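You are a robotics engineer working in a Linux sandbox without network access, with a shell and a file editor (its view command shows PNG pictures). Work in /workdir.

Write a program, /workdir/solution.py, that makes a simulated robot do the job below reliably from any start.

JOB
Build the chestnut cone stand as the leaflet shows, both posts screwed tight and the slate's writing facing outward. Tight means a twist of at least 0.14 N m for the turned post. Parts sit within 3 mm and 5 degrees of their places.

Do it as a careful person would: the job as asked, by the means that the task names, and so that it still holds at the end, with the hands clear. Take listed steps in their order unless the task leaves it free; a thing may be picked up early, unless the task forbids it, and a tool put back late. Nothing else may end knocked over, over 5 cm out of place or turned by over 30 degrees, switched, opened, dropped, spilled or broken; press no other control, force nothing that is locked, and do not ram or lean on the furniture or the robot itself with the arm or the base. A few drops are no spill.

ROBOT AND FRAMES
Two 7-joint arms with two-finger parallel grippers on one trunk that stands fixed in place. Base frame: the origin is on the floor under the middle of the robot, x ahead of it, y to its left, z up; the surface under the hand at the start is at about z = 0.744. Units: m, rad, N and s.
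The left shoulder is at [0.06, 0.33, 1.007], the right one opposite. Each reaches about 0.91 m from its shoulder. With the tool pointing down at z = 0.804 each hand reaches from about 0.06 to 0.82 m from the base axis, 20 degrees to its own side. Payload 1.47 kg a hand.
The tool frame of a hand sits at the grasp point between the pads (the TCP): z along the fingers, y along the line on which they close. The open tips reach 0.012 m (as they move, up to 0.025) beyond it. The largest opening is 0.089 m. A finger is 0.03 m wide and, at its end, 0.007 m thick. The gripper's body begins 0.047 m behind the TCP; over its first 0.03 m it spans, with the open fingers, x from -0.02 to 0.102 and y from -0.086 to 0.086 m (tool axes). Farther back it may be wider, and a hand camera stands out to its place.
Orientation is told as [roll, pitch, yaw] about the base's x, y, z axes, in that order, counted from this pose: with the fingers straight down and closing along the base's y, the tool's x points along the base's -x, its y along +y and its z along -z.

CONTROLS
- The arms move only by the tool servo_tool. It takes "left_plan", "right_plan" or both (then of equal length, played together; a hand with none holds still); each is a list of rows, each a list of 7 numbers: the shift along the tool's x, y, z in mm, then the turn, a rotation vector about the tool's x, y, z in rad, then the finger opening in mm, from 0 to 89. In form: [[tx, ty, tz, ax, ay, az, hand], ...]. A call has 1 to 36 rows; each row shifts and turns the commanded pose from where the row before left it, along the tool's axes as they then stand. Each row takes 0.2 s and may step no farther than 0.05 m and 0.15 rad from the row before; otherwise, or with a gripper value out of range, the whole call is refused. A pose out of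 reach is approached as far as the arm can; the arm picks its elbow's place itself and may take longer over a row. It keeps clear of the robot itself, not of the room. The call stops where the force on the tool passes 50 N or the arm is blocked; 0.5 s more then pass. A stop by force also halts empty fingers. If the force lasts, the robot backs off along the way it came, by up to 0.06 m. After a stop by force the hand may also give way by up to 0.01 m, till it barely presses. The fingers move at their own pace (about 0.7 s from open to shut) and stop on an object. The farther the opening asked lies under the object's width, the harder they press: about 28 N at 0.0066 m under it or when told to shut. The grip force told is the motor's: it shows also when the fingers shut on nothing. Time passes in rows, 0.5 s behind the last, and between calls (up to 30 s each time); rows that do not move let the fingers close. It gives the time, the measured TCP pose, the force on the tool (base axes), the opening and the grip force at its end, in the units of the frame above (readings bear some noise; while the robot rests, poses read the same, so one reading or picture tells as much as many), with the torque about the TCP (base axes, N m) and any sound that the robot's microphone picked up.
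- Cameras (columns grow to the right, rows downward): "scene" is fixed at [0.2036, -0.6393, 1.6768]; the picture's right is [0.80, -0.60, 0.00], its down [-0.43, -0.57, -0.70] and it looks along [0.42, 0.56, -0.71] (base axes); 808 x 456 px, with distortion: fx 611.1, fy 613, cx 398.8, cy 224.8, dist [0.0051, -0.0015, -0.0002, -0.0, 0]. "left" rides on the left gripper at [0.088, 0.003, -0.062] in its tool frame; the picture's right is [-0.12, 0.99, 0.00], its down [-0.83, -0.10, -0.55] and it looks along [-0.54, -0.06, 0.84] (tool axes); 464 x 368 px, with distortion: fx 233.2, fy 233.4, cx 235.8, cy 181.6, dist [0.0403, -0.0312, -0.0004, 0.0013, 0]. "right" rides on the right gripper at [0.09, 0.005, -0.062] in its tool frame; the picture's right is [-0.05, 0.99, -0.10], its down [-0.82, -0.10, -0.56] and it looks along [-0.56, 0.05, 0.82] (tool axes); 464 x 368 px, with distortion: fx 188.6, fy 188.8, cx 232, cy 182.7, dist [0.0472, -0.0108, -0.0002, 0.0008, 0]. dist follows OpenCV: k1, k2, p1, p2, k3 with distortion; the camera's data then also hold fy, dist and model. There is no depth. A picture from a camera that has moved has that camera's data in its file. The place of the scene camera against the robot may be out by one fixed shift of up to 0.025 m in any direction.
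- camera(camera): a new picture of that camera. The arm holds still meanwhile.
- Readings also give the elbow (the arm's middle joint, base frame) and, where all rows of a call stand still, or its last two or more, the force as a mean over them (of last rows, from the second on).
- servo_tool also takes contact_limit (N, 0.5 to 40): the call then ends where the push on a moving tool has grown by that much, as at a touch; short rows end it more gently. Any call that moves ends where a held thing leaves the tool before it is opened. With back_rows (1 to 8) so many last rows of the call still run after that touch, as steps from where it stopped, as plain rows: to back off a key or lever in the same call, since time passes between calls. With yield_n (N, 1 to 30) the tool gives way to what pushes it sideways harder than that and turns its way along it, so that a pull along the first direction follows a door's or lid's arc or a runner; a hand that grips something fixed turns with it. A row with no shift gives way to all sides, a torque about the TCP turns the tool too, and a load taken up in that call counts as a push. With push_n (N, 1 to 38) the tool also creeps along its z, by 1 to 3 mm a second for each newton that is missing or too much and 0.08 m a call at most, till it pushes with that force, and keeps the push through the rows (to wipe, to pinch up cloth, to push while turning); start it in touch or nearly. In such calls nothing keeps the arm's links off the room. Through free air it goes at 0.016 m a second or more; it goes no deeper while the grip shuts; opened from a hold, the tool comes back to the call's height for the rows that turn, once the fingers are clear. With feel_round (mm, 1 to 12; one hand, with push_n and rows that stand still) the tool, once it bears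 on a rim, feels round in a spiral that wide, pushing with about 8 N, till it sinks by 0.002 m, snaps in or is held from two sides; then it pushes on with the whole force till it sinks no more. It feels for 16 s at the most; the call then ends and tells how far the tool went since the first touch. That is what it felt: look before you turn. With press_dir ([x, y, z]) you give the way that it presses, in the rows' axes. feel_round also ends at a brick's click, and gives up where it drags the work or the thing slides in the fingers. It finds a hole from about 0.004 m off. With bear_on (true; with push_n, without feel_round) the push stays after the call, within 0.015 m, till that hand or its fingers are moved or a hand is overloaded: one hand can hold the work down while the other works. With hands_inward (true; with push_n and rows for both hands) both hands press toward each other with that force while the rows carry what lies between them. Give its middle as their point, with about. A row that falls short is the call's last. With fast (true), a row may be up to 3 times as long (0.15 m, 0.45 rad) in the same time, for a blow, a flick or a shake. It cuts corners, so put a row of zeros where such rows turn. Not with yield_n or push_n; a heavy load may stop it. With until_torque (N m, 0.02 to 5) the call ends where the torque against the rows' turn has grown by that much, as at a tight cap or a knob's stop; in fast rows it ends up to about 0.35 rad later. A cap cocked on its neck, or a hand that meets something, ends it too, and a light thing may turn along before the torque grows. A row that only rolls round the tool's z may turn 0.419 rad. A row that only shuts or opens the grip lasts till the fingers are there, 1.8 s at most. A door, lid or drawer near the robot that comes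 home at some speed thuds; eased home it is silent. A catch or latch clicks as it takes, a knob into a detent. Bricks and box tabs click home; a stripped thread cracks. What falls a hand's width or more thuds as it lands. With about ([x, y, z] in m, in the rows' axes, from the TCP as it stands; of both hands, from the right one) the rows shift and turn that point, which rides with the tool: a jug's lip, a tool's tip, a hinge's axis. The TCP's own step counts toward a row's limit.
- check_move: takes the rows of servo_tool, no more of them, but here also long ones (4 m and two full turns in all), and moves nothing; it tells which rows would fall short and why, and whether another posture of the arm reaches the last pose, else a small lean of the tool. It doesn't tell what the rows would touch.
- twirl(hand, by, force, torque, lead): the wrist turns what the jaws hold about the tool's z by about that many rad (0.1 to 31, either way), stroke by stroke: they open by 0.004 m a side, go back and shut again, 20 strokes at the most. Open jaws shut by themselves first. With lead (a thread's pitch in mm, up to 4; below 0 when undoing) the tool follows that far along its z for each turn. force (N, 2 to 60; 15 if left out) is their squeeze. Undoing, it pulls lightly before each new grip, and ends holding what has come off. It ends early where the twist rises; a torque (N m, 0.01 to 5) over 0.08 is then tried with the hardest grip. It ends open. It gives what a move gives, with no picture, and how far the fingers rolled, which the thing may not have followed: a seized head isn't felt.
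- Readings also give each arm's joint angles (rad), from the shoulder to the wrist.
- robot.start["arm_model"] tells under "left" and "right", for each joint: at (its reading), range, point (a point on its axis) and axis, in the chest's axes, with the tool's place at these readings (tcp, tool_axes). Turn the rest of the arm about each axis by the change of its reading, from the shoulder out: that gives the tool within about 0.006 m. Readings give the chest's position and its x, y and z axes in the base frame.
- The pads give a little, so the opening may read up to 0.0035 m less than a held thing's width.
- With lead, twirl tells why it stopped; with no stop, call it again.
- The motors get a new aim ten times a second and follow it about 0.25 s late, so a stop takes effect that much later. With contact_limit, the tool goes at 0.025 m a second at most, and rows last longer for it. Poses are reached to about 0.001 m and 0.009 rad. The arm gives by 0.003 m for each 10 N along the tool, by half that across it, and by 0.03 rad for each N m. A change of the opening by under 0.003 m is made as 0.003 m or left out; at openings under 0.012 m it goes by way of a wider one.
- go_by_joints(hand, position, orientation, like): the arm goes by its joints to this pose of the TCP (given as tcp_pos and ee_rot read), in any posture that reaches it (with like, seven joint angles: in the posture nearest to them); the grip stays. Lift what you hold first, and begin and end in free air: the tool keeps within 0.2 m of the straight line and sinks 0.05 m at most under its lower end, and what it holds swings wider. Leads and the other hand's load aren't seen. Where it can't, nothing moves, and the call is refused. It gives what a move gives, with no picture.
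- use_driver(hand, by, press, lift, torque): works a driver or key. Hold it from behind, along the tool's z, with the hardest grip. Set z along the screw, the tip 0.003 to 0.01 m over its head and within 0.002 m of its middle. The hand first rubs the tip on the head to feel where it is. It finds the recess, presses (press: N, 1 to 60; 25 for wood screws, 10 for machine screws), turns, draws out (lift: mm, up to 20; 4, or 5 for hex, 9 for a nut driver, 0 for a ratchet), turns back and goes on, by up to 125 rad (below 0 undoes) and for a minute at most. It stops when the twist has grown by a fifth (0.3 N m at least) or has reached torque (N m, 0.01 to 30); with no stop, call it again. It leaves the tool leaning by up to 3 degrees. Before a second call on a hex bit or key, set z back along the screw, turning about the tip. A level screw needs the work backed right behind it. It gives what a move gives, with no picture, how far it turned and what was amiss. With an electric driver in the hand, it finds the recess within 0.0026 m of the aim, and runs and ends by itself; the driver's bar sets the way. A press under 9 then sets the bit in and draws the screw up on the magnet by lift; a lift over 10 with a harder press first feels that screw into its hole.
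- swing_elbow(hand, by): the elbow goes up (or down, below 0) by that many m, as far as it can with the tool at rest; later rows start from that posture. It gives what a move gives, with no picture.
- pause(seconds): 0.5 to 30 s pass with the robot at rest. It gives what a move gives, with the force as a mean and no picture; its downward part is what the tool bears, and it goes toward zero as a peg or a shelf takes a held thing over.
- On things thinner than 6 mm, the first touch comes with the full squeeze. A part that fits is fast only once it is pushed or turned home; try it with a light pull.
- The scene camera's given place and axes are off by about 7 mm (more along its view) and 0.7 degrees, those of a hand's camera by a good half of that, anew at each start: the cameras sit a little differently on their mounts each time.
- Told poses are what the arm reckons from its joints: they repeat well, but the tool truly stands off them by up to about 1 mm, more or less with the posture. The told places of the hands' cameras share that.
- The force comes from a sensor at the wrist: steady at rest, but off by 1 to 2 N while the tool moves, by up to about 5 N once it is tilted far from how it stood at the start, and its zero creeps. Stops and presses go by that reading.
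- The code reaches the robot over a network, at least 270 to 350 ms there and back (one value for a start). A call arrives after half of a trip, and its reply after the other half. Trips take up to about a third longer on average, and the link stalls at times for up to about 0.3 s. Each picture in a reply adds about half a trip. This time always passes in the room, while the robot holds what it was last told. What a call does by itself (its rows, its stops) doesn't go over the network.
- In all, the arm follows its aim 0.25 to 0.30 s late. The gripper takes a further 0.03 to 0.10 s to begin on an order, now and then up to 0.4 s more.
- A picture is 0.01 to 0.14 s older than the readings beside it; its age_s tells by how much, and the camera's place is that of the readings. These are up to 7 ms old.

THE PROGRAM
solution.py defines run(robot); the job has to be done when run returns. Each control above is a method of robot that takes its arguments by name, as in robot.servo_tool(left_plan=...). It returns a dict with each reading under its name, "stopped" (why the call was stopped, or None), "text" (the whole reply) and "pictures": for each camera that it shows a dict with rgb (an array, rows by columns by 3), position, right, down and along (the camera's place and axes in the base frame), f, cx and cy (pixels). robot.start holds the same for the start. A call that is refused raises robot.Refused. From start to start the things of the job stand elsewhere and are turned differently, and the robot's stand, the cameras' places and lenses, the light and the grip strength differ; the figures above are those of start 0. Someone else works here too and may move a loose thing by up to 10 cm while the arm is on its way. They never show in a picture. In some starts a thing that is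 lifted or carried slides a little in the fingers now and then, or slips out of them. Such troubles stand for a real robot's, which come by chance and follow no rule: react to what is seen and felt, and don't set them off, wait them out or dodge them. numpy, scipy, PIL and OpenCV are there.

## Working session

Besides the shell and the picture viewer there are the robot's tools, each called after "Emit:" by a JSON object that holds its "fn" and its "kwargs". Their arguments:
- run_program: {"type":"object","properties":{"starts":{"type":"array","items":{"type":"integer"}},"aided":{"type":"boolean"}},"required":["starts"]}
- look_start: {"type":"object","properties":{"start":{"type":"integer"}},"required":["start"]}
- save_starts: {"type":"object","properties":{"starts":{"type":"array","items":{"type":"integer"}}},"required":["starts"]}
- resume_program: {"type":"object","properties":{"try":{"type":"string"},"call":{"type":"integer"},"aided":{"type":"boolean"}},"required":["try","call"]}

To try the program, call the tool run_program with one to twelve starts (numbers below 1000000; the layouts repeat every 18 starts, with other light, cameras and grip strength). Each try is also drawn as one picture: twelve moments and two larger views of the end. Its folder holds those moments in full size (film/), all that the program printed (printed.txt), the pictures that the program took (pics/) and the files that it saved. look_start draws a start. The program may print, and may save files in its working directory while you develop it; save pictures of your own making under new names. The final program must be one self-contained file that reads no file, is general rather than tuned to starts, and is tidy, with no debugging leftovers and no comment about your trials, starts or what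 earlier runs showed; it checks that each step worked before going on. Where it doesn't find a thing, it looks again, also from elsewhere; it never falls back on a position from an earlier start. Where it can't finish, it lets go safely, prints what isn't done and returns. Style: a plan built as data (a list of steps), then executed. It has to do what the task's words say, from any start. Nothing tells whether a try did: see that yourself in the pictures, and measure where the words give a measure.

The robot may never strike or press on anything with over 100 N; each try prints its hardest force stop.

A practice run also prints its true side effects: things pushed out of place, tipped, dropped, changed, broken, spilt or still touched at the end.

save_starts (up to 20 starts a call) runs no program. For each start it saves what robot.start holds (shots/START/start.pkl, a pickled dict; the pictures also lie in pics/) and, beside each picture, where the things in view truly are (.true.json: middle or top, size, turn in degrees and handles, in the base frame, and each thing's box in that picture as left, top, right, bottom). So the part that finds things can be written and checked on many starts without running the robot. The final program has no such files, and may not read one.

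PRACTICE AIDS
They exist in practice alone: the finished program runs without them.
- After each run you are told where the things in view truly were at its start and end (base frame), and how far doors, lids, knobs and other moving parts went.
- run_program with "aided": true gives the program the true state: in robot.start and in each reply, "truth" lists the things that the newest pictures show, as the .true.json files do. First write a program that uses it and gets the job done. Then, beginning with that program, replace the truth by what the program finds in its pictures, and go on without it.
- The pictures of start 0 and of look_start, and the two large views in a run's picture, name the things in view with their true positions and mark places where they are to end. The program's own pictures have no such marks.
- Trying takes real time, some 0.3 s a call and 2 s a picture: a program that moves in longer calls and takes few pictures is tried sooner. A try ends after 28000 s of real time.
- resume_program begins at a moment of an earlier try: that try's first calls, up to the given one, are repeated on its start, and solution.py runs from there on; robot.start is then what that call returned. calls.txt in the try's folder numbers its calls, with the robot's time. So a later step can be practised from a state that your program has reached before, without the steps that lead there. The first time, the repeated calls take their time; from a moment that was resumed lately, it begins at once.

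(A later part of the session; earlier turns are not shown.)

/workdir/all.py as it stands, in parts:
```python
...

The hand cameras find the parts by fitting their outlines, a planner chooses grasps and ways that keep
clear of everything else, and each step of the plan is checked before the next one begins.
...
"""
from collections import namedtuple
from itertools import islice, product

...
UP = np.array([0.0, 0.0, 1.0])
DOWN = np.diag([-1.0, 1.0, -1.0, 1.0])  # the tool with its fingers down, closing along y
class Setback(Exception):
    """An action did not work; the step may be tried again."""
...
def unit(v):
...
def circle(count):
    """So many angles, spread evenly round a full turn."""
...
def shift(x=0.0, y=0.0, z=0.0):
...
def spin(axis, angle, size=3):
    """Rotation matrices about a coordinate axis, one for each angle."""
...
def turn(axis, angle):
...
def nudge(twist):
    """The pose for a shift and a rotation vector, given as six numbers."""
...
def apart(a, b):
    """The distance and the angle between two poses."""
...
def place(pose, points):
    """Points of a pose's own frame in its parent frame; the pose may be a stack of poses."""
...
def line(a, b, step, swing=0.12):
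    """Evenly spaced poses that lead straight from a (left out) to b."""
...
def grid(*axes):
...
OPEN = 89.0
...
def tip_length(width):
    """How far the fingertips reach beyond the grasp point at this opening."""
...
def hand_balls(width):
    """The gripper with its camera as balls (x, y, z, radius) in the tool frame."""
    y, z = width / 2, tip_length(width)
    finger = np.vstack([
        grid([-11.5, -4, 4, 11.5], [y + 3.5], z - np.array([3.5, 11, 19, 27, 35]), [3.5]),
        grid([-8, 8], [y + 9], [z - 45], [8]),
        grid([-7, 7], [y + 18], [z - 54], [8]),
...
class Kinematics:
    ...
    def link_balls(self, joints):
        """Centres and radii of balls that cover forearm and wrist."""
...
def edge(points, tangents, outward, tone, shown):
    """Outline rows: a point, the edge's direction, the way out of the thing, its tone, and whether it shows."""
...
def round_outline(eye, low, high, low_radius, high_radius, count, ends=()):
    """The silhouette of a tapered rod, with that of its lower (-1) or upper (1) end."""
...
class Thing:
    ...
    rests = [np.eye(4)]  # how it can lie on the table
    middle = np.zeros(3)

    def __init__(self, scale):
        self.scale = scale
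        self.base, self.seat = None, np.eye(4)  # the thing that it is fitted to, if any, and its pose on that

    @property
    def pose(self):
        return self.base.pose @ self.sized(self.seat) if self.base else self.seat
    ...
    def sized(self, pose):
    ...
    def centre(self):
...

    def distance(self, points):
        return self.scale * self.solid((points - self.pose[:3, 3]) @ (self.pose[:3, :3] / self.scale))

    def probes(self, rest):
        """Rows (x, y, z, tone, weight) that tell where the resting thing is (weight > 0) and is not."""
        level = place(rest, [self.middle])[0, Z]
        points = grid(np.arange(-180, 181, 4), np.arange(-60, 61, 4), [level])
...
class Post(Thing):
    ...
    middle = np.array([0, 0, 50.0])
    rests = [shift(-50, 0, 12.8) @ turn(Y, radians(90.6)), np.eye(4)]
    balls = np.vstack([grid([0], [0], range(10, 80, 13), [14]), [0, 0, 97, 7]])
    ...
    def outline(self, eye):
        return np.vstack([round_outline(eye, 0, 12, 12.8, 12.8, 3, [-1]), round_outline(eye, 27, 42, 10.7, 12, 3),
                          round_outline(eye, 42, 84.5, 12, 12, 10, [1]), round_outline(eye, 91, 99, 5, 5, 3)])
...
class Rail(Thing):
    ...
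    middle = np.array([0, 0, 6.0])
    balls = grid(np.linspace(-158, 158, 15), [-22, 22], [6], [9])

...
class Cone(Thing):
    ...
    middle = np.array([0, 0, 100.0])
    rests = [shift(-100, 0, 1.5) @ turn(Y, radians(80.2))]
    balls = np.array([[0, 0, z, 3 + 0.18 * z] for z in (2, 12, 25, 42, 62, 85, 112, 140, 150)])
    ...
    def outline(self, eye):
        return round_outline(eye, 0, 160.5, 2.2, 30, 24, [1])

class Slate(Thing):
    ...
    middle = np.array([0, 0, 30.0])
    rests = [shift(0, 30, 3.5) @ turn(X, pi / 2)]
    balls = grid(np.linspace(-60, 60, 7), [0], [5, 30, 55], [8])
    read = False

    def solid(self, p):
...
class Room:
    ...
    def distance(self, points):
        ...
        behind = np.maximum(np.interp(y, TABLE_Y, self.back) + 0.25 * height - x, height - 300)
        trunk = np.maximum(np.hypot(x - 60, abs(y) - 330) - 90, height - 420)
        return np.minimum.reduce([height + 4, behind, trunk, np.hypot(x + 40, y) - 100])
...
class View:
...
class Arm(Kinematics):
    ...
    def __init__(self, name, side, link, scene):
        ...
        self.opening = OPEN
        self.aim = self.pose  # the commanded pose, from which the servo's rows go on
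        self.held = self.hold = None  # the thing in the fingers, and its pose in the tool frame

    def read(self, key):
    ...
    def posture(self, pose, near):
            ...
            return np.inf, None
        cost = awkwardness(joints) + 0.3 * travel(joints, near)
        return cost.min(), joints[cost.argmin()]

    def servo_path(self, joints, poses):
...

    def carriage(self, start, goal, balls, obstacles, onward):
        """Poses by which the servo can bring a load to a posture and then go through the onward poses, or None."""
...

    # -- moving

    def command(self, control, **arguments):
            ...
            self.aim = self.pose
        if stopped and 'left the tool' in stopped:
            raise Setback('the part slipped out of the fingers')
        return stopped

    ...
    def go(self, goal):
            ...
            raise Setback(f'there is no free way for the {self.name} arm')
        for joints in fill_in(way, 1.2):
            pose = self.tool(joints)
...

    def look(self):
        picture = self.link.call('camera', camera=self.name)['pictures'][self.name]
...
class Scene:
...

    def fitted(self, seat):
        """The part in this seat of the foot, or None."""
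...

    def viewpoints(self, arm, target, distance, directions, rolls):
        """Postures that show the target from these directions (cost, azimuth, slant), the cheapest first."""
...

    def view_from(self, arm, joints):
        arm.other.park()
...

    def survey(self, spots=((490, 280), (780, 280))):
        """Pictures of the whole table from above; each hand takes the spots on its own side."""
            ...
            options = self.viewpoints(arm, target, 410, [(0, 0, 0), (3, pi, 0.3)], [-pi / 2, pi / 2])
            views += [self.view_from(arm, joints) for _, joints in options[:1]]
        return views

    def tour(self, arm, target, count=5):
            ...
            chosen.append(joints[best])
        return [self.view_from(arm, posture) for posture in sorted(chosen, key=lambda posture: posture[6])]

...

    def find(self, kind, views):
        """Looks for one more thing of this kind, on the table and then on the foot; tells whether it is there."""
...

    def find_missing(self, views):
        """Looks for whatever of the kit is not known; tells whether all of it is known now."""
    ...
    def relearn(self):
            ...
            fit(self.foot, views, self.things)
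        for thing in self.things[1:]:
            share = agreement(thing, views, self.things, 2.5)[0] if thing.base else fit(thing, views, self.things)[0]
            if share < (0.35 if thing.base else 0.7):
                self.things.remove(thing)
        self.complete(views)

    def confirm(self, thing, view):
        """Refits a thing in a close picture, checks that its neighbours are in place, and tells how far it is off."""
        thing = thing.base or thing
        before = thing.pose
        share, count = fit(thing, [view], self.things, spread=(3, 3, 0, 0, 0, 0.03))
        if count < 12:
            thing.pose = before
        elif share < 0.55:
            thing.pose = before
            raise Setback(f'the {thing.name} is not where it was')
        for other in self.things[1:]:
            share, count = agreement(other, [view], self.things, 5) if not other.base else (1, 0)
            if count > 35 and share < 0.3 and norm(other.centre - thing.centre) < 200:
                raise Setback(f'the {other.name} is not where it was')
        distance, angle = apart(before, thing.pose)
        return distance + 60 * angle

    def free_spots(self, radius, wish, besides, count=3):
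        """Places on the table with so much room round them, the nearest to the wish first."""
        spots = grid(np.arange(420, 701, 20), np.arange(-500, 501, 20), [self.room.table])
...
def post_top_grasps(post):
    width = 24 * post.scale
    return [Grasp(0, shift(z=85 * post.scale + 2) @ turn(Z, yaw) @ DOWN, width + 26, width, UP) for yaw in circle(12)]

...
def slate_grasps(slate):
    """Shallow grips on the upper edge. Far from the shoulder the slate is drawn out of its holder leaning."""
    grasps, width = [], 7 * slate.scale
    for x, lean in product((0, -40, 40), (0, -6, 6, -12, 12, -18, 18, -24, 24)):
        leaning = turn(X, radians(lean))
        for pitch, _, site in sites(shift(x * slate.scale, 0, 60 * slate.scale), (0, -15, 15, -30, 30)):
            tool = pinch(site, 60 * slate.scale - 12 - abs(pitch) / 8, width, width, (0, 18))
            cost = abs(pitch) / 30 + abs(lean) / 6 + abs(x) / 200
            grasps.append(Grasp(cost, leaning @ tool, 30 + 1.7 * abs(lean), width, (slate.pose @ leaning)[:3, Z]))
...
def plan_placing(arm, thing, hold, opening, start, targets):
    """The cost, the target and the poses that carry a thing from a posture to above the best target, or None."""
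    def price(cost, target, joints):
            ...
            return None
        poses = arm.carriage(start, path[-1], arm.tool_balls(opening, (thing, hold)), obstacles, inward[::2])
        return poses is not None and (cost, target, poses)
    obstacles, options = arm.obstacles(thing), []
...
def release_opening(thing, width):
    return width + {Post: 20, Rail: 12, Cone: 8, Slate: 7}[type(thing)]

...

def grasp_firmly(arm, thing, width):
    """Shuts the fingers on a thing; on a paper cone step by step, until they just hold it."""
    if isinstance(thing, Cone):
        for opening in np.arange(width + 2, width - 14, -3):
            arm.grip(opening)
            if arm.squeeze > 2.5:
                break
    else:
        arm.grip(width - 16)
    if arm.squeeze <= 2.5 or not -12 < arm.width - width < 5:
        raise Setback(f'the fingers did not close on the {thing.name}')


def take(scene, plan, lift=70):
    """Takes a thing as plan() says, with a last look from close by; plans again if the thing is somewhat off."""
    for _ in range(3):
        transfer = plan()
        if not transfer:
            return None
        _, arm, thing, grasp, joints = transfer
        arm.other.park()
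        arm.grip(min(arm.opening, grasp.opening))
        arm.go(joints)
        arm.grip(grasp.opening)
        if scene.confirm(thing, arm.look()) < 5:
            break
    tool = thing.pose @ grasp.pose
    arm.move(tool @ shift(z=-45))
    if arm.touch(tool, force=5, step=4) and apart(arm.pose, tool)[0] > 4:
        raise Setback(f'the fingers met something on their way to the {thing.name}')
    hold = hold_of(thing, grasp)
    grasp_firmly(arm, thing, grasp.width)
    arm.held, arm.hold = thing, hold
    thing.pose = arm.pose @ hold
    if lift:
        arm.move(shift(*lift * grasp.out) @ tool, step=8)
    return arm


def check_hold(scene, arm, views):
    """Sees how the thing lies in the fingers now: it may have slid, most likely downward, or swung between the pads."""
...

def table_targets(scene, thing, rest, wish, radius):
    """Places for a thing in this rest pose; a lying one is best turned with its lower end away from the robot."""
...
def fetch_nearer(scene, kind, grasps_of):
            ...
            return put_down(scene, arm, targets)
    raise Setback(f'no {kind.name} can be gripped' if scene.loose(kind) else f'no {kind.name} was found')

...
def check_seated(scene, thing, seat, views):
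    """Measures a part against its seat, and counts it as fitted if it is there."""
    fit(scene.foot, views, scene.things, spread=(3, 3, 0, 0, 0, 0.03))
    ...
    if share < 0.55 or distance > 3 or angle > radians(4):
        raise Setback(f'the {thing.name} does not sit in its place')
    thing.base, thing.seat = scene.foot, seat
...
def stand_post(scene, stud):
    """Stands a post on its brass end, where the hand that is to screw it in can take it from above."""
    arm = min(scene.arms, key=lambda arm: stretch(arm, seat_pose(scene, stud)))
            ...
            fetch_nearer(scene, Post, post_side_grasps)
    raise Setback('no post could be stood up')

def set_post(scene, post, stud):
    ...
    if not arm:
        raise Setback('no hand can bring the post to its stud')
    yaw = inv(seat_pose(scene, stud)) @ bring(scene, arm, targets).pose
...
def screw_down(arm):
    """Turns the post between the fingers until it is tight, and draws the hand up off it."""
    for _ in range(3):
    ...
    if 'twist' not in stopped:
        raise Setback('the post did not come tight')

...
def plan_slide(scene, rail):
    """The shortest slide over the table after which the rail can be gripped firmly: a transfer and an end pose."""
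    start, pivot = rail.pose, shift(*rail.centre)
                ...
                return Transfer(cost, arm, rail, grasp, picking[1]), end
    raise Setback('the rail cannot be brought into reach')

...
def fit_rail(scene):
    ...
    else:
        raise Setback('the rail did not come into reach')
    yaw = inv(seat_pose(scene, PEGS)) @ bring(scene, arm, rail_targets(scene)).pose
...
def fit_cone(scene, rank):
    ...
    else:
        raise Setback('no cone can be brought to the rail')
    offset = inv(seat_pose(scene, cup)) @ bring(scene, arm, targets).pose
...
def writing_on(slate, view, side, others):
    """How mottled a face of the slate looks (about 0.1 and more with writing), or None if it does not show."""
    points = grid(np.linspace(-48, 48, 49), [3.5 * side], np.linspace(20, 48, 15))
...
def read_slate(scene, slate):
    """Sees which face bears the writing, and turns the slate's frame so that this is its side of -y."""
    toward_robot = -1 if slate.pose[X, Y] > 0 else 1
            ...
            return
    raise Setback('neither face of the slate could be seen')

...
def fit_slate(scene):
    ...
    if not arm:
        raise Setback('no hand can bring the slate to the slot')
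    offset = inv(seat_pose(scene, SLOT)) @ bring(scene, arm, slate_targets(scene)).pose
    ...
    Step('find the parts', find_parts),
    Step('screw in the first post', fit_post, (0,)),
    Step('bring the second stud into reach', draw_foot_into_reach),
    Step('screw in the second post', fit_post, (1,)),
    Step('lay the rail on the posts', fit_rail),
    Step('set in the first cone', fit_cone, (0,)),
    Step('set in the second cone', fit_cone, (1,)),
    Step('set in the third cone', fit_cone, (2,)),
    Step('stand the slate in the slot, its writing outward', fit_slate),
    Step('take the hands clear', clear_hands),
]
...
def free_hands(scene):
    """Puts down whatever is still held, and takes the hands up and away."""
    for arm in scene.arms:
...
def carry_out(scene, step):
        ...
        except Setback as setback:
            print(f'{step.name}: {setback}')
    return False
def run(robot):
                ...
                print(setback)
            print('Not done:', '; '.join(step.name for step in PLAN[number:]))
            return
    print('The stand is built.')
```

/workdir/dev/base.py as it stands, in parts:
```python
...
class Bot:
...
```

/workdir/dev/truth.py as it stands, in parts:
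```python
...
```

View /tmp/m.jpg

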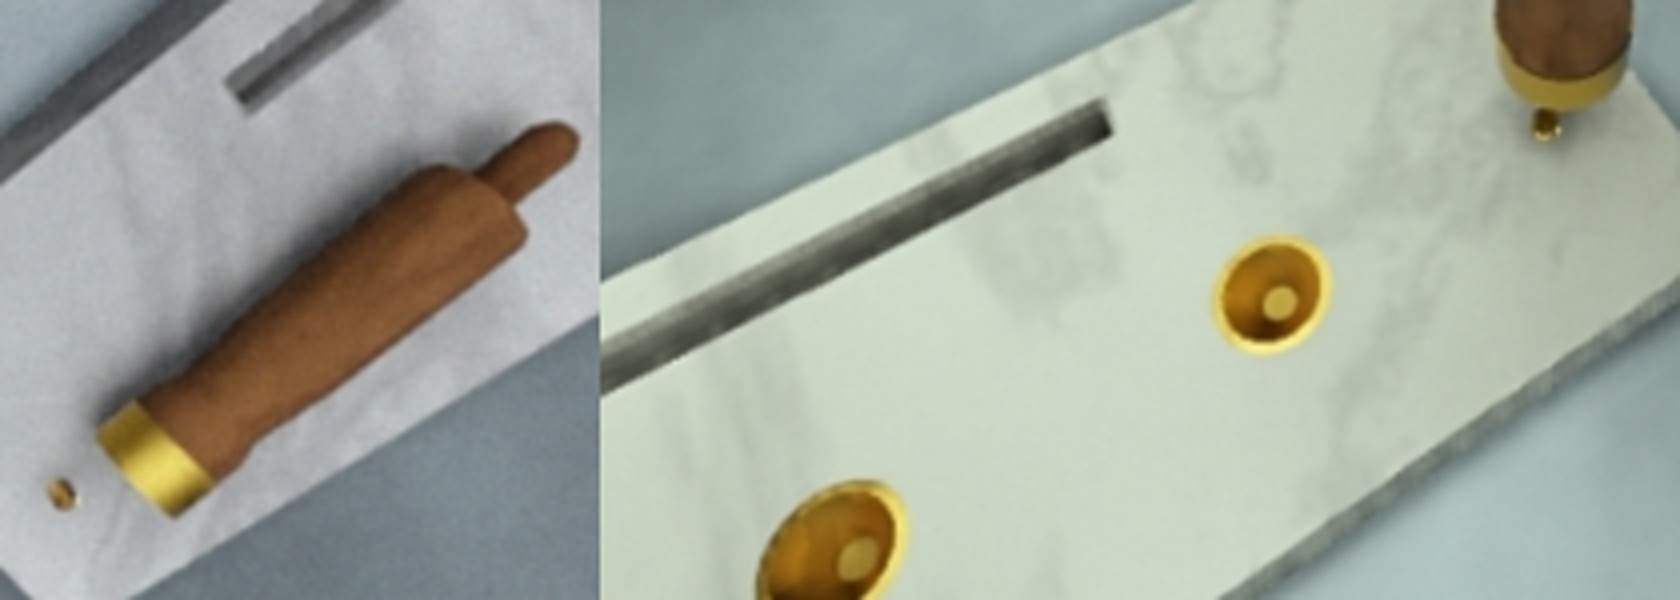

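```bash
cd /workdir; cat > dev/ed.py <<'EOF'
class F:
    def __init__(s,n):
        import glob; s.p=glob.glob(f'/workdir/src/{n}_*.py')[0] if len(n)==1 else n; s.t=open(s.p).read()
    def __enter__(s): return s
    def __exit__(s,e,*a):
        if not e: open(s.p,'w').write(s.t)
    def r(s,a,b):
        assert s.t.count(a)==1,(s.p,s.t.count(a),a); s.t=s.t.replace(a,b)
    def between(s,a,b,new):
        i=s.t.index(a); j=s.t.index(b,i+1) if b else len(s.t); s.t=s.t[:i]+new+s.t[j:]
EOF
cd dev; python3 - <<'EOF'
from ed import F
with F('a') as f:
    f.r("from collections import namedtuple\n","from collections import Counter, namedtuple\nfrom contextlib import suppress\n")
with F('b') as f:
    f.between("        return np.vstack([round_outline(eye, 0, 12,","    def probes",'''        rows = [round_outline(eye, 0, 12, 12.9, 12.9, 3, [-1]), round_outline(eye, 27, 42, 11, 11.7, 3),
                round_outline(eye, 42, 83.6, 11.7, 11.6, 10, [1]), round_outline(eye, 91, 101, 5.2, 4.6, 3)]
        peg_stands_out = np.hypot(*eye[:2]) > 1.1 * abs(eye[Z] - 95)
        return np.vstack(rows if peg_stands_out else rows[:-1])

''')
    f.r("round_outline(eye, 0, 160.5, 2.2, 30, 24, [1])","round_outline(eye, 0, 160, 2.4, 29.7, 24, [1])")
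    f.r("    read = False\n","")
    f.r("abs(y) - 330) - 90, height - 420)","abs(y) - 330) - 120, height - 450)")
    f.r('''    middle = np.zeros(3)

''','''    middle = np.zeros(3)
    seats = []  # where things of this kind belong, in the foot's frame

''')
    f.r("    rests = [shift(-50,","    seats = [shift(x, 15, 24) for x in (-145, 145)]\n    rests = [shift(-50,")
    f.r("    balls = grid(np.linspace(-158","    seats = [shift(0, 15, 109)]\n    balls = grid(np.linspace(-158")
    f.r("    rests = [shift(-100,","    seats = [shift(x, 15, 10) for x in (-80, 0, 80)]\n    rests = [shift(-100,")
    f.r("    rests = [shift(0, 30, 3.5)","    seats = [shift(0, -40, 12)]\n    rests = [shift(0, 30, 3.5)")
with F('d') as f:
    f.r('''in the tool frame

    def read''','''in the tool frame
        self.claim = []  # postures that it is about to go through
        self.shunned = []  # postures that it could not get to

    def read''')
    f.between("    def distance(self, points):","    @property\n    def other",'''    def distance(self, points):
        centres, radii = self.body(np.array([self.joints, *self.claim]), self.tool_balls())
        nearest = [(cdist(points.reshape(-1, 3), each) - radii).min(1) for each in centres]
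        return np.min(nearest, 0).reshape(points.shape[:-1]) - 15

''')
    f.r('''travel(joints, near)
''','''travel(joints, near)
        cost += sum(4 * np.exp(-(travel(joints, bad) / 0.3) ** 2) for bad in self.shunned)
''')
    f.r('''        if stopped and 'left the tool' in stopped:
            raise Setback('the part slipped out of the fingers')
''','''        if self.held and (self.squeeze < 1.5 or self.width < 2):
            lost, self.held = self.held, None
            self.scene.things.remove(lost)
            raise Setback(f'the {lost.name} slipped out of the fingers')
''')
    f.r('''            self.aim = self.pose
            raise Setback(f'the {self.name} hand did not''','''            self.aim = self.pose
            self.shunned.append(self.joints)
            raise Setback(f'the {self.name} hand did not''')
    f.between("        for joints in fill_in(way, 1.2):","    def look",'''        self.claim = []
        try:
            for joints in fill_in(way, 1.2):
                self.go_straight(joints)
        except Setback:
            self.shunned.append(goal)
            raise

    def go_straight(self, joints):
        """A move by the joints or, where the robot refuses that, by the servo along the same way."""
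        pose = self.tool(joints)
        orientation = Rotation.from_matrix((pose @ DOWN)[:3, :3]).as_euler('xyz')
        try:
            stopped = self.command('go_by_joints', hand=self.name, position=(pose[:3, 3] / 1000).tolist(),
                                   orientation=orientation.tolist(), like=joints.tolist())
        except Setback:
            return self.sweep(self.poses_along([self.joints, joints]))
        if stopped:
            raise Setback(f'the {self.name} arm was stopped: {stopped}')
        self.aim = pose

    @property
    def parked(self):
        return apart(self.pose, self.tool(self.home))[0] < 20

    def park(self):
        if not self.held and not self.parked:
            self.go(self.home)

''')
    f.between("    def carriage(","    # -- moving",'''    def poses_along(self, way):
        poses = [self.tool(way[0])]
        for pose in self.tool(fill_in(way, 0.05)):
            poses.extend(line(poses[-1], pose, 40.0, 0.13))
        return np.array(poses[1:])

    def carriage(self, start, goal, balls, obstacles, onward):
        """Poses by which the servo brings a load to a posture, and its postures along the onward poses; or None."""
        for way in islice(self.routes(start, goal, balls, obstacles, 60), 4):
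            poses = self.poses_along(way)
            path = self.servo_path(start, np.concatenate([poses, onward]))
            if path is not None and gap(obstacles, *self.link_balls(path)).min() > 0:
                return poses, path[len(poses):]
        return None

''')
with F('e') as f:
    f.between("    def fitted(self, seat):","    def viewpoints",'''    def fitted(self, kind):
        return [thing for thing in self.all(kind) if thing.base is self.foot]

    def free_seats(self, kind):
        return [seat for seat in kind.seats if not any(thing.seat is seat for thing in self.fitted(kind))]

    def seat_pose(self, seat):
        return self.foot.pose @ self.foot.sized(seat)

''')
    f.between("    def view_from(","    def survey",'''    def take_up(self, options):
        """Sends a hand to the first of the viewpoints (arm, posture) that it can get to; gives that arm or None."""
        for arm, joints in options:
            with suppress(Setback):
                arm.other.park()
                arm.go(joints)
                arm.grip(OPEN)
                return arm
        return None

    def face(self, thing, sides, slant, distance=230, lower=0):
        """Points a free hand's camera at a thing, from as near to one of the sides and the slant as it gets."""
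        target = thing.centre - lower * UP
        wishes = unit(np.array(sides) * [1, 1, 0]) * np.sin(slant) + UP * np.cos(slant)
        angles = np.vstack([[0, 0], grid(circle(12), [0.3, 0.55, 0.8, 1.05])])
        rays = (spin(Z, angles[:, 0]) @ spin(Y, angles[:, 1]))[:, :, Z]
        costs, options = 4 * cdist(rays, wishes).min(1), []
        for arm in (arm for arm in self.arms if not arm.held):
            sight = target + rays[:, None] * np.arange(70, distance, 20)[:, None]
            blocked = gap(arm.obstacles(thing, thing.base), sight, 0) < 0
            directions = np.c_[costs + 3 * blocked, angles][costs < 5]
            for extra in (0, 70):
                found = self.viewpoints(arm, target, distance + extra, directions, circle(8))
                options += [(cost + extra / 100, arm, joints) for cost, joints in found[:6:2]]
        return self.take_up(option[1:] for option in sorted(options, key=lambda option: option[0])[:4])

    def inspect(self, thing, side, slant):
        if not (arm := self.face(thing, [side], slant)):
            raise Setback(f'no hand can get a view of the {thing.name}')
        return arm.look()

''')
    f.r("            views += [self.view_from(arm, joints) for _, joints in options[:1]]\n","            if self.take_up((arm, joints) for _, joints in options):\n                views.append(arm.look())\n")
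    f.r("        return [self.view_from(arm, posture) for posture in sorted(chosen, key=lambda posture: posture[6])]","        chosen.sort(key=lambda posture: posture[6])\n        return [arm.look() for posture in chosen if self.take_up([(arm, posture)])]")
    f.between("    def find(self, kind","    def find_missing",'''    def sightings(self, thing, views):
        """Yields (merit, pose) for a thing: flat on the table, then flat on the foot, at a seat, or lying askew."""
        starts = [(0.8, self.seat_pose(seat)) for seat in self.free_seats(type(thing))]
        for level, rest in product((self.room.table, self.foot.centre[Z]), thing.rests):
            found = []
            for score, thing.pose in guesses(thing, rest, level, views, self.things, self.room.back):
                if score > 0.35:
                    starts.append((score - 0.12, thing.pose))
                    found.append((score + fit(thing, views, self.things)[0], thing.pose))
            yield from found
            if any(merit > 1.75 for merit, _ in found):
                return
        for score, thing.pose in starts if thing.seats else []:
            yield score + fit(thing, views, self.things, (8, 8, 8, 0.15, 0.15, 0.1))[0], thing.pose

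    def find(self, kind, views):
        """Looks for one more thing of this kind; tells whether it is there."""
        thing = kind(self.foot.scale)
        merit, thing.pose = max(self.sightings(thing, views), key=lambda found: found[0], default=(0, None))
        if merit > 1.3:
            self.things.append(thing)
        return merit > 1.3

''')
    f.between("        for thing in self.things[1:]:\n            share = agreement","    def free_spots",'''        for thing in self.things[1:]:
            share, count = agreement(thing, views, self.things, 2.5)
            if count > 20 and share < (0.3 if thing.base else 0.6):
                self.things.remove(thing)
        self.complete(views)

    def confirm(self, thing, views):
        """Refits a thing in close pictures, checks that its neighbours are in place, and tells how far it was off."""
        thing = thing.base or thing
        before = thing.pose
        share, count = fit(thing, views, self.things, spread=(3, 3, 0, 0, 0, 0.03))
        if count < 12:
            thing.pose = before
        elif share < 0.55:
            thing.pose = before
            raise Setback(f'the {thing.name} is not where it was')
        for other in self.things[1:]:
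            if not other.base and all(other is not arm.held for arm in self.arms):
                share, count = agreement(other, views, self.things, 5)
                if count > 35 and share < 0.3 and norm(other.centre - thing.centre) < 200:
                    raise Setback(f'the {other.name} is not where it was')
        distance, angle = apart(before, thing.pose)
        return distance + 60 * angle

''')
with F('f') as f:
    f.r("shift(z=85 * post.scale + 2) @ turn(Z, yaw) @ DOWN","shift(z=85 * post.scale - 14) @ turn(Z, yaw) @ DOWN")
    f.r('"""Shallow grips on the upper edge.','"""Grips over the upper edge.')
    f.r("pinch(site, 60 * slate.scale - 12 - abs(pitch) / 8, width, width, (0, 18))","pinch(site, 60 * slate.scale - 26 - abs(pitch) / 8, width, width, (0, 30))")
    f.r("product((0, -40, 40), (0, -6","product((0, -35, 35), (0, -6")
    f.r("abs(x) / 200","abs(x) / 50")
    f.r('''    """The cost, the target and the poses that carry a thing from a posture to above the best target, or None."""''','''    """The best target with its cost, the poses that carry a thing to above it and the postures from there on."""''')
    f.r('''        poses = arm.carriage(start,''','''        carriage = arm.carriage(start,''')
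    f.r("        return poses is not None and (cost, target, poses)","        return carriage and (cost, target, *carriage)")
    f.r("Cone: 8, Slate: 7}","Cone: 8, Slate: 6}")
    f.between("def grasp_firmly","def table_targets",'''def grasp_firmly(arm, thing, width):
    """Shuts the fingers on a thing; on a paper cone step by step, until they press with about 10 N."""
    if isinstance(thing, Cone):
        arm.grip(width + 1)
        while arm.squeeze < 7 and arm.opening > width - 16:
            arm.grip(arm.opening - (max((10 - arm.squeeze) / 2.2, 3) if arm.squeeze > 1 else 3.5))
    else:
        arm.grip(width - 16)
    if arm.squeeze < 4 or arm.width < 2 or not -12 < arm.width - width < 5:
        raise Setback(f'the fingers did not close on the {thing.name}')


def reach_for(scene, plan):
    """Puts the open fingers round a thing as plan() says, after a last look from close by; gives the transfer."""
    for _ in range(3):
        transfer = plan()
        if not transfer:
            return None
        _, arm, thing, grasp, joints = transfer
        arm.other.park()
        arm.grip(min(arm.opening, grasp.opening))
        arm.go(joints)
        arm.grip(grasp.opening)
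        if scene.confirm(thing, [arm.look()]) < 5:
            break
    tool = thing.pose @ grasp.pose
    arm.move(tool @ shift(z=-55))
    if arm.touch(tool, force=5, step=4) and apart(arm.pose, tool)[0] > 4:
        raise Setback(f'the fingers met something on their way to the {thing.name}')
    return transfer


def take(scene, plan, lift=70):
    """Takes a thing as plan() says; gives the arm that holds it, or None if there is no plan."""
    if not (transfer := reach_for(scene, plan)):
        return None
    _, arm, thing, grasp, _ = transfer
    tool = thing.pose @ grasp.pose
    grasp_firmly(arm, thing, grasp.width)
    drift = (inv(tool) @ arm.pose)[:3, 3] * [1, 0, 1]
    arm.held, arm.hold = thing, shift(*-drift) @ hold_of(thing, grasp)
    thing.pose = arm.pose @ arm.hold
    if lift:
        arm.move(shift(*lift * grasp.out) @ tool, step=8)
    return arm


def check_hold(scene, arm, views):
    """Sees how the thing lies in the fingers now: it may have slid, most likely downward, or swung between the pads."""
    thing, tool = arm.held, arm.pose
    thing.pose = known = tool @ arm.hold
    before, count = agreement(thing, views, scene.things)
    slips = grid(range(-26, 27, 2), [0], range(-26, 27, 2), [0], 0.1 * np.sinh(np.linspace(-2.1, 2.1, 13)), [0])
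    sinking, swing = np.maximum(slips[:, :3] @ -tool[Z, :3], 0), abs(slips[:, 4])
    doubt = 0.1 * sinking + 0.4 * norm(slips[:, :3] + np.outer(sinking, tool[Z, :3]), axis=1) + 22 * np.sqrt(swing)
    poses = tool @ nudge(slips) @ arm.hold
    thing.pose = poses[np.argmax(support(thing, poses, views) - doubt)]
    spread = (1.5, 1.5, 2, 0.02, 0.02, 0.01) if isinstance(thing, Rail) else (1, 0.3, 1.5, 0.003, 0.006, 0.003)
    after, _ = fit(thing, views, scene.things, spread, tool, (5, 3, 2))
    if count > 10 and after > max(before - 0.03, 0.45):
        arm.hold = inv(tool) @ thing.pose
    else:
        thing.pose = known


def bring(arm, targets):
    """Carries the held thing to above the best of the targets, and gives that target."""
    arm.other.park()
    placing = plan_placing(arm, arm.held, arm.hold, release_opening(arm.held, arm.width), arm.joints, targets)
    if not placing:
        raise Setback(f'there is no way to bring the {arm.held.name} to its place')
    _, target, poses, onward = placing
    arm.sweep(poses)
    arm.held.pose, arm.claim = arm.pose @ arm.hold, onward[::-3]
    return target


def lower(scene, arm, goal, lookers, play=2.0):
    """Lowers the held thing until it touches down at goal(); where it is held up too early, looks and aims anew."""
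    for attempt in range(4):
        views = [looker.look() for looker in lookers]
        check_hold(scene, arm, views)
        scene.confirm(scene.foot, views)
        home = goal() @ inv(arm.hold)
        height = (arm.pose - home)[Z, 3]
        if attempt and height < play:
            return
        way = goal()[:3, Z] if isinstance(arm.held, Slate) else UP
        above = shift(*(height + 7 * bool(attempt)) * way) @ home
        raised = shift(z=7 * bool(attempt)) @ arm.aim
        arm.sweep(np.concatenate([line(arm.aim, raised, 4), line(raised, above, 5, 0.05)]))
        arm.touch(shift(*-4 * way) @ home, step=3 if attempt else 4)
        if (arm.pose - home)[Z, 3] < play:
            return
    raise Setback(f'the {arm.held.name} does not go down into its place')


def let_go(arm):
    thing = arm.held
    thing.pose, arm.held = arm.pose @ arm.hold, None
    arm.grip(release_opening(thing, arm.width + 2))
    arm.move(arm.aim @ BACK, step=10)
    return thing


def put_down(scene, arm, targets):
    """Sets the held thing on the table at one of the targets."""
    target = bring(arm, targets)
    lower(scene, arm, lambda: target.pose, [arm], play=4)
    let_go(arm).pose = target.pose


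''')
EOF
cat > /workdir/src/g_steps.py <<'EOF'


# ---------------------------------------------------------------- the steps

TIGHT = 0.2  # N m
THREAD = 5.0  # how far a post sinks while it is screwed in


def stretch(arm, pose):
    return norm(pose[:2, 3] - arm.shoulder[:2])


def least_stretch(scene, pose):
    return min(stretch(arm, pose) for arm in scene.arms)


def by_reach(scene, kind):
    """The free seats for a kind of part, in the order of their distance from the nearer shoulder."""
    return sorted(scene.free_seats(kind), key=lambda seat: least_stretch(scene, scene.seat_pose(seat)))


def at_a_seat(scene, kind, within):
    """A part that stands at a free seat but does not count as fitted, and that seat."""
    pairs = ((thing, seat) for thing, seat in product(scene.loose(kind), scene.free_seats(kind))
             if apart(thing.pose, scene.seat_pose(seat))[0] < within and thing.pose[Z, Z] > 0.95)
    return next(pairs, (None, None))


def next_parts(scene, kind):
    """The loose parts of a kind; those that lie in the way on the foot come first."""
    if not scene.loose(kind):
        raise Setback(f'no {kind.name} was found')
    return [thing for thing in scene.loose(kind) if scene.foot.distance(thing.centre) < 25] or scene.loose(kind)


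def insert(scene, arm, targets, sides, play=2.0):
    """Brings the held part into its seat while the other hand watches; gives the arms that see the seat."""
    target = bring(arm, targets)
    on_foot = inv(scene.foot.pose) @ target.pose
    watcher = scene.face(arm.held, sides, 0.95, lower=0.7 * target.rise[Z])
    lookers = [arm, watcher] if watcher else [arm]
    lower(scene, arm, lambda: scene.foot.pose @ on_foot, lookers, play)
    return lookers


def is_seated(scene, thing, seat, views):
    """Measures a part against its seat, and counts it as fitted if it is there."""
    fit(scene.foot, views, scene.things, spread=(3, 3, 0, 0, 0, 0.03))
    thing.pose = goal = scene.seat_pose(seat)
    middle = thing.centre
    share, _ = fit(thing, views, scene.things, (1.5, 1.5, 3, 0.03, 0.03, 0 if isinstance(thing, (Post, Cone)) else 0.03))
    if share > 0.5 and norm(thing.centre - middle) < 3.5 and apart(goal, thing.pose)[1] < radians(4.5):
        thing.base, thing.seat = scene.foot, seat
    return thing.base is scene.foot


def check_seated(scene, thing, seat, lookers=()):
    """Checks a part in its seat from where the hands are and, in doubt, from both sides of the stand."""
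    if lookers and is_seated(scene, thing, seat, [arm.look() for arm in lookers]):
        return lookers[-1].park()
    clear_hands(scene)
    if not is_seated(scene, thing, seat, [scene.inspect(thing, way * scene.foot.pose[:3, Y], 0.8) for way in (1, -1)]):
        raise Setback(f'the {thing.name} does not sit in its place')


def stand_post(scene, stud):
    """Stands a post on its brass end, where the hand that is to screw it in can take it from above."""
    arm = min(scene.arms, key=lambda arm: stretch(arm, scene.seat_pose(stud)))
    for _ in range(4):
        standing = [post for post in scene.loose(Post) if post.pose[Z, Z] > 0.9]
        if standing:
            return standing[0]
        wish = 0.8 * scene.seat_pose(stud)[:2, 3] + 0.2 * np.array([480, arm.shoulder[Y]])
        targets = table_targets(scene, Post(scene.foot.scale), np.eye(4), wish, 60)
        targets = [target for target in targets if stretch(arm, target.pose) < 670]
        taker = take(scene, lambda: plan_transfer(scene.arms, next_parts(scene, Post), post_side_grasps, targets))
        if taker:
            put_down(scene, taker, targets)
        else:
            fetch_nearer(scene, Post, post_side_grasps)
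    raise Setback('no post could be stood up')


def reach_post(scene, post):
    """Puts the open fingers round a post that stands on its stud, and gives that arm."""
    def price(cost, arm, thing, grasp, joints):
        picking = plan_picking(arm, thing, grasp, joints)
        return picking and Transfer(cost + picking[0], arm, thing, grasp, picking[1])
    if not (transfer := reach_for(scene, lambda: cheapest(reachable(scene.arms, [post], post_top_grasps), price))):
        raise Setback('no hand gets at the post')
    return transfer.arm


def screw_down(arm):
    """Turns the post between the fingers until it is tight, and draws the hand up off it."""
    for _ in range(3):
        stopped = arm.command('twirl', hand=arm.name, by=25.0, force=15.0, lead=1.0, torque=TIGHT) or ''
        arm.opening = arm.width
        if stopped:
            break
    arm.grip(50)
    arm.move(shift(z=75) @ arm.aim)
    if 'twist' not in stopped:
        raise Setback('the post did not come tight')


def fit_post(scene):
    post, stud = at_a_seat(scene, Post, 9)
    if post:
        arm = reach_post(scene, post)
    else:
        stud = by_reach(scene, Post)[0]
        post = stand_post(scene, stud)
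        start = scene.seat_pose(stud @ shift(z=THREAD))
        targets = [Target(0, start @ turn(Z, yaw), 40 * UP) for yaw in circle(12)]
        if not (arm := take(scene, lambda: plan_transfer(scene.arms, [post], post_top_grasps, targets))):
            raise Setback('no hand can bring the post to its stud')
        insert(scene, arm, targets, spin(Z, circle(12))[:, X], play=1.5)
        arm.other.park()
        post.pose, arm.held = start, None
    screw_down(arm)
    check_seated(scene, post, stud, [arm])


def pull_needed(scene):
    """The shift of the foot along its length after which a hand can work above its free stud."""
    for stud in scene.free_seats(Post):
        pulls = np.outer(np.arange(0, 290, 5), -np.sign(stud[X, 3]) * scene.foot.pose[:3, X])
        stretches = np.array([least_stretch(scene, shift(*pull) @ scene.seat_pose(stud)) for pull in pulls])
        if stretches[0] > 700:
            return pulls[np.maximum(stretches, 688).argmin()]
    return np.zeros(3)


def draw_foot_into_reach(scene):
    """Pulls the foot along by its first post, and makes sure that this is still tight."""
    post, pull = scene.fitted(Post)[0], pull_needed(scene)
    arm = reach_post(scene, post)
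    grasp_firmly(arm, post, 24 * post.scale)
    scene.foot.pose = shift(*pull) @ scene.foot.pose
    arm.move(shift(*pull) @ arm.aim, step=4)
    screw_down(arm)
    fit(scene.foot, [arm.look(), scene.inspect(scene.foot, -pull, 0.3)], scene.things)
    check_seated(scene, post, post.seat)


def rail_targets(scene):
    return [Target(0, scene.seat_pose(Rail.seats[0]) @ turn(Z, yaw), 45 * UP) for yaw in (0, pi)]


def plan_slide(scene, rail):
    """The shortest slide over the table after which the rail can be gripped firmly: a transfer and an end pose."""
    start, pivot = rail.pose, shift(*rail.centre)
    rim = rail.scale * np.vstack([grid(np.linspace(-165, 165, 23), [-29, 29], [6]), grid([-165, 165], [-10, 10], [6])])
    others = [thing for thing in scene.things if thing is not rail]
    grips = sorted(reachable(scene.arms, [rail], lambda _: rail_web_grasps(rail, range(-48, 49, 8))), key=lambda o: o[0])
    grips = [(option, picking) for option in grips if (picking := plan_picking(*option[1:], lift=0))]
    moves = grid(range(-240, 21, 20), range(-300, 301, 25), radians(range(-45, 46, 15)))
    for dx, dy, yaw in moves[np.argsort(norm(moves * [1, 1, 200], axis=1))]:
        end = shift(dx, dy) @ pivot @ turn(Z, yaw) @ inv(pivot) @ start
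        poses = line(start, end, 10, 0.06)
        margin = np.minimum(gap(others, place(start, rim), 0) - 1 + np.arange(len(poses)), 8)
        if least_stretch(scene, end) > 785 or (gap(others, place(poses, rim), 0) < margin).any():
            continue
        if gap([scene.room], place(poses, rim), 0).min() < 5:
            continue
        rail.pose = shift(10) @ end
        onward = plan_transfer(scene.arms, [rail], rail_grasps, rail_targets(scene))
        rail.pose = start
        for (cost, arm, _, grasp, joints), picking in grips if onward else []:
            tools = np.concatenate([poses @ grasp.pose, line(end @ grasp.pose, end @ grasp.pose @ BACK, 20)])
            path = arm.servo_path(joints, tools)
            if path is not None and arm.clearance(path, hand_balls(grasp.opening), others).min() > 3:
                return Transfer(cost, arm, rail, grasp, picking[1]), end
    raise Setback('the rail cannot be brought into reach')


def slide_rail(scene, rail):
    transfer, end = plan_slide(scene, rail)
    arm = take(scene, lambda: transfer, lift=0)
    start = arm.aim @ inv(transfer.grasp.pose)
    arm.sweep(line(start, end, 8, 0.04) @ transfer.grasp.pose)
    let_go(arm).pose = end


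def fit_rail(scene):
    rail = next_parts(scene, Rail)[0]
    for _ in range(3):
        if arm := take(scene, lambda: plan_transfer(scene.arms, [rail], rail_grasps, rail_targets(scene))):
            break
        slide_rail(scene, rail)
    else:
        raise Setback('the rail did not come into reach')
    lookers = insert(scene, arm, rail_targets(scene), np.outer([1, -1], scene.foot.pose[:3, Y]), play=5)
    check_seated(scene, let_go(arm), Rail.seats[0], lookers)


def fit_cone(scene):
    cone, cup = at_a_seat(scene, Cone, 35)
    if cone:
        with suppress(Setback):
            return check_seated(scene, cone, cup)
    else:
        cup = by_reach(scene, Cone)[-1]
    targets = [Target(drop / 12, scene.seat_pose(cup) @ shift(z=drop) @ turn(Z, yaw), (140 * scene.foot.scale - drop) * UP)
               for yaw, drop in product(circle(24), (0, 12, 26))]
    for _ in range(3):
        cones = [cone] if cone else next_parts(scene, Cone)
        if arm := take(scene, lambda: plan_transfer(scene.arms, cones, cone_grasps, targets)):
            break
        fetch_nearer(scene, Cone, cone_grasps)
    else:
        raise Setback('no cone can be brought to the rail')
    lookers = insert(scene, arm, targets, np.outer([1, -1], scene.foot.pose[:3, Y]), play=3)
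    check_seated(scene, let_go(arm), cup, lookers)


def writing_on(slate, view, side, others):
    """How mottled a face of the slate looks (about 0.1 and more with writing), or None if it does not show."""
    points = grid(np.linspace(-48, 48, 49), [3.5 * side], np.linspace(20, 48, 15))
    spots = place(slate.pose, points * slate.scale)
    sight = unit(view.eye - spots)
    seen = view.shows(spots) & ~meets([other for other in others if other is not slate], spots, sight)
    if seen.mean() < 0.5 or np.mean(sight @ slate.pose[:3, Y]) * side < 0.3:
        return None
    light = sample(view.light, view.project(spots[seen])[0])
    return np.percentile(light, 93) - np.percentile(light, 25)


def read_slate(scene, slate):
    """Sees which face bears the writing, and turns the slate's frame so that this is its side of -y."""
    toward_robot = -1 if slate.pose[X, Y] > 0 else 1
    for side in (toward_robot, -toward_robot):
        view = scene.inspect(slate, side * slate.pose[:3, Y], 0.75)
        scene.confirm(slate, [view])
        mottling = writing_on(slate, view, side, scene.things)
        if mottling is not None:
            if (mottling > 0.07) == (side > 0):
                slate.seat = slate.seat @ turn(Z, pi)
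            return
    raise Setback('neither face of the slate could be seen')


def slate_targets(scene):
    """The slate with its lower edge in the slot's mouth, leaning outward so that the hand clears rail and cones."""
    poses = [(lean, scene.seat_pose(shift(0, -39.5, 21)) @ turn(X, radians(lean))) for lean in range(6, 22, 3)]
    return [Target(lean / 15, pose, 40 * pose[:3, Z]) for lean, pose in poses]


def right_slate(scene, arm):
    """Loosens the grip and draws the fingers up and inward, so that the slate comes upright and sinks into the slot."""
    slate, arm.held = arm.held, None
    arm.grip(13)
    tips = place(inv(arm.hold), [[0, 0, tip_length(13)]])[0]
    top = scene.seat_pose(shift(0, -40, 72)) @ turn(X, radians(15)) @ shift(0, -tips[Y], -tips[Z]) @ inv(arm.hold)
    inward = scene.foot.pose[:3, Y]
    arm.sweep(np.concatenate([line(arm.aim, top, 3), [shift(*sway * inward) @ top for sway in (2, 3, 3, 0, -2, -2, 0)]]))
    arm.move(top @ BACK, step=5)
    slate.pose = scene.seat_pose(Slate.seats[0])


def fit_slate(scene):
    slate = next_parts(scene, Slate)[0]
    read_slate(scene, slate)
    if not (arm := take(scene, lambda: plan_transfer(scene.arms, [slate], slate_grasps, slate_targets(scene)))):
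        raise Setback('no hand can bring the slate to the slot')
    lookers = insert(scene, arm, slate_targets(scene), [-scene.foot.pose[:3, Y]], play=2.2)
    right_slate(scene, arm)
    check_seated(scene, slate, Slate.seats[0], lookers)


def clear_hands(scene):
    with suppress(Setback):
        scene.arms[0].park()
    for arm in scene.arms[::-1]:
        arm.park()


# ---------------------------------------------------------------- the plan

def has(kind, count):
    return lambda scene: len(scene.fitted(kind)) >= count


Step = namedtuple('Step', 'name action done')

PLAN = [
    Step('find the parts', Scene.learn, lambda scene: scene.things),
    Step('screw in the first post', fit_post, has(Post, 1)),
    Step('bring the second stud into reach', draw_foot_into_reach, lambda scene: not pull_needed(scene).any()),
    Step('screw in the second post', fit_post, has(Post, 2)),
    Step('lay the rail on the posts', fit_rail, has(Rail, 1)),
    Step('set in the first cone', fit_cone, has(Cone, 1)),
    Step('set in the second cone', fit_cone, has(Cone, 2)),
    Step('set in the third cone', fit_cone, has(Cone, 3)),
    Step('stand the slate in the slot, its writing outward', fit_slate, has(Slate, 1)),
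    Step('take the hands clear', clear_hands, lambda scene: all(arm.parked for arm in scene.arms)),
]
ATTEMPTS = 4


def free_hands(scene):
    """Puts down whatever is still held, and takes the hands up and away."""
    for arm in scene.arms:
        if thing := arm.held:
            put_down(scene, arm, table_targets(scene, thing, thing.rests[-1], arm.pose[:2, 3], 100))
        if arm.clearance(arm.joints, arm.tool_balls(), scene.things) < 15:
            arm.grip(max(arm.opening, arm.width + 8))
            arm.follow(line(arm.aim, arm.aim @ BACK, 10))
    clear_hands(scene)


def carry_out(scene, step, look_first):
    """Tries a step, after a fresh look at the table if need be; tells whether it went through."""
    try:
        if look_first:
            free_hands(scene)
            if scene.things:
                scene.relearn()
        step.action(scene)
    except Setback as setback:
        print(f'{step.name}: {setback}')
        return False
    return True


def run(robot):
    scene, attempts, went_well = Scene(robot), Counter(), True
    while open_steps := [step for step in PLAN if not step.done(scene)]:
        attempts[open_steps[0]] += 1
        if attempts[open_steps[0]] > ATTEMPTS:
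            with suppress(Setback):
                free_hands(scene)
            print('Not done:', '; '.join(step.name for step in PLAN if not step.done(scene))[:60])
            return
        went_well = carry_out(scene, open_steps[0], look_first=not went_well)
    print('The stand is built.')
EOF
python3 - <<'EOF'
import sys; sys.path.insert(0,'/workdir/dev')
from ed import F
with F('/workdir/dev/tracing.py') as f:
    f.r("STUDS + CUPS + [PEGS, SLOT] if np.allclose(s, t.seat)","t.seats if np.allclose(s, t.seat, atol=6)")
    f.between("def carry_out(scene, step):","_run = run",'''def carry_out(scene, step, look_first):
    k = _S['k'] = next(i for i, s in enumerate(PLAN) if s is step)
    if _STOP < k < len(PLAN) - 1: raise RuntimeError('stop')
    pickle.dump(_state(), open('state%03d.pkl' % _S['n'], 'wb'))
    L('STEP', k, step.name)
    r = _carry(scene, step, look_first or bool(_RESUME and _RESUME.pop('look', 0)))
    if k == 0: L(_all(0, scene))
    return r
''')
    f.r("('Scene.learn', 'Scene.relearn')","('Scene.relearn',)")
    f.r("'hand_over', 'slide')","'hand_over', 'right_slate', 'lower')")
    f.r("def _state():","""_touch = Arm.touch
def _ttouch(self, pose, *a, **k):
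    r = _touch(self, pose, *a, **k); L('  short of', (self.pose - pose)[:3, 3].round(1)); return r
Arm.touch = _ttouch
_seated = is_seated
def is_seated(scene, thing, *a):
    r = _seated(scene, thing, *a); L(' SEATED', thing.name, r, _err(thing)); return r
def _state():""")
with F('/workdir/dev/lib.py') as f:
    f.r("STUDS+CUPS+[PEGS,SLOT] if np.allclose(s,t.seat,atol=3)","t.seats if np.allclose(s,t.seat,atol=6)")
with F('/workdir/dev/mock.py') as f:
    f.r("        try: st.action(sc,*st.arguments)","        try: st.done(sc) or st.action(sc)")
    f.r("    lib.let_go=lg\n","""    lib.let_go=lg
    if not hasattr(lib,'_face'): lib._face=Scene.face; lib._rs=lib.right_slate
    def face(s,th,*a,**k):
        r=lib._face(s,th,*a,**k)
        if 'lower' in k:
            if r: e=(r.pose@r.camera.gaze)[:3,3]-th.centre+k['lower']*UP; l=e@s.foot.pose[:3,:3]; out.append('{%d/%d/%d}'%(norm(e),np.degrees(np.arccos(e[2]/norm(e))),np.degrees(np.arctan2(l[1],l[0]))))
            else: out.append('{NOWATCH}')
        return r
    Scene.face=face
    def rs(sc,arm):
        c=lambda T:gap(arm.obstacles(*sc.all(Slate)),place(T,hand_balls(13)[:,:3]),hand_balls(13)[:,3]).min(); sw=arm.sweep
        out.append('>lean%d c%d'%(np.degrees(np.arccos((arm.pose@arm.hold)[2,2])),c(arm.pose))); arm.sweep=lambda P:(out.append('c%d'%c(P)),sw(P)); lib._rs(sc,arm); del arm.sweep
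    lib.right_slate=rs
""")
EOF
cat > mk.sh <<'EOF'
cd /workdir/dev; export OMP_NUM_THREADS=1; n=$#; h=$(( (n+1)/2 )); timeout 560 python3 mock.py ${@:1:$h} > /tmp/m1.txt 2>&1 & [ $n -gt 1 ] && timeout 560 python3 mock.py ${@:$((h+1))} > /tmp/m2.txt 2>&1; wait; cat /tmp/m1.txt; [ $n -gt 1 ] && cat /tmp/m2.txt
EOF
bash mk.sh 0 1 2 3 4 5 6 7 8 9 10 11 12 13 14 15 16 17 | sed -e 's/ w[0-9]* g[-0-9,]*)/)/g' -e 's/ z[-0-9]*//g'
```

```text
0 cpu 17 clock 604 pull 0 R:po(t30) >t60 c48 L:po(t0) {229/60/42} L:po(t40) >t50 c9 L:po(t0) {229/60/42} R:ra(t31) >t32 c56 d60 R:ra(t15) {229/60/-106} >t15 c60 d48 L:co(t0) {229/60/73} >t79 c1 L:co(t9) {229/60/72} >t89 c13 [5s] L:co(t9) {299/60/73} >t89 c4 R:sl(t11) {300/60/-107} >lean14 c11 c0 c2
1 cpu 34 clock 569 pull 0 L:po(t40) >t50 c35 L:po(t0) {230/60/-32} L:po(t30) >t59 c31 L:po(t0) {230/60/-33} L:ra(t0) {299/60/-93} >t0 c51 d48 L:co(t0) {230/60/-92} >t79 c10 [15s] L:co(t10) {299/60/-93} >t69 c6 [7s] R:co(t0) {230/60/86} >t80 c7 [5s] L:sl(t0) {230/60/-92} >lean14 c5 c-6 c-2
2 cpu 21 clock 727 pull 50 R:po(t30) >t59 c33 L:po(t0) {229/60/-50} L:po(t0) R:po(t0) >t89 c9 L:po(t0) {229/60/-79} R:ra(t31) >t31 c83 d83 R:ra(t14) {229/45/100} >t15 c60 d48 L:co(t9) {230/60/-79} >t89 c1 L:co(t0) {230/60/-79} >t79 c1 [5s] L:co(t0) {229/60/-79} >t79 c1 R:sl(t0) {299/17/9} >lean14 c10 c-1 c2 [5s]
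3 cpu 14 clock 455 pull 0 R:po(t30) >t60 c39 R:po(t0) {230/60/167} R:po(t30) >t59 c52 R:po(t0) {230/60/-71} R:ra(t15) {300/60/-102} >t14 c53 d48 R:co(t10) {229/60/-102} >t70 c9 [6s] L:co(t0) {230/60/78} >t80 c8 FAIL set in the third cone: there is no free way for the left arm
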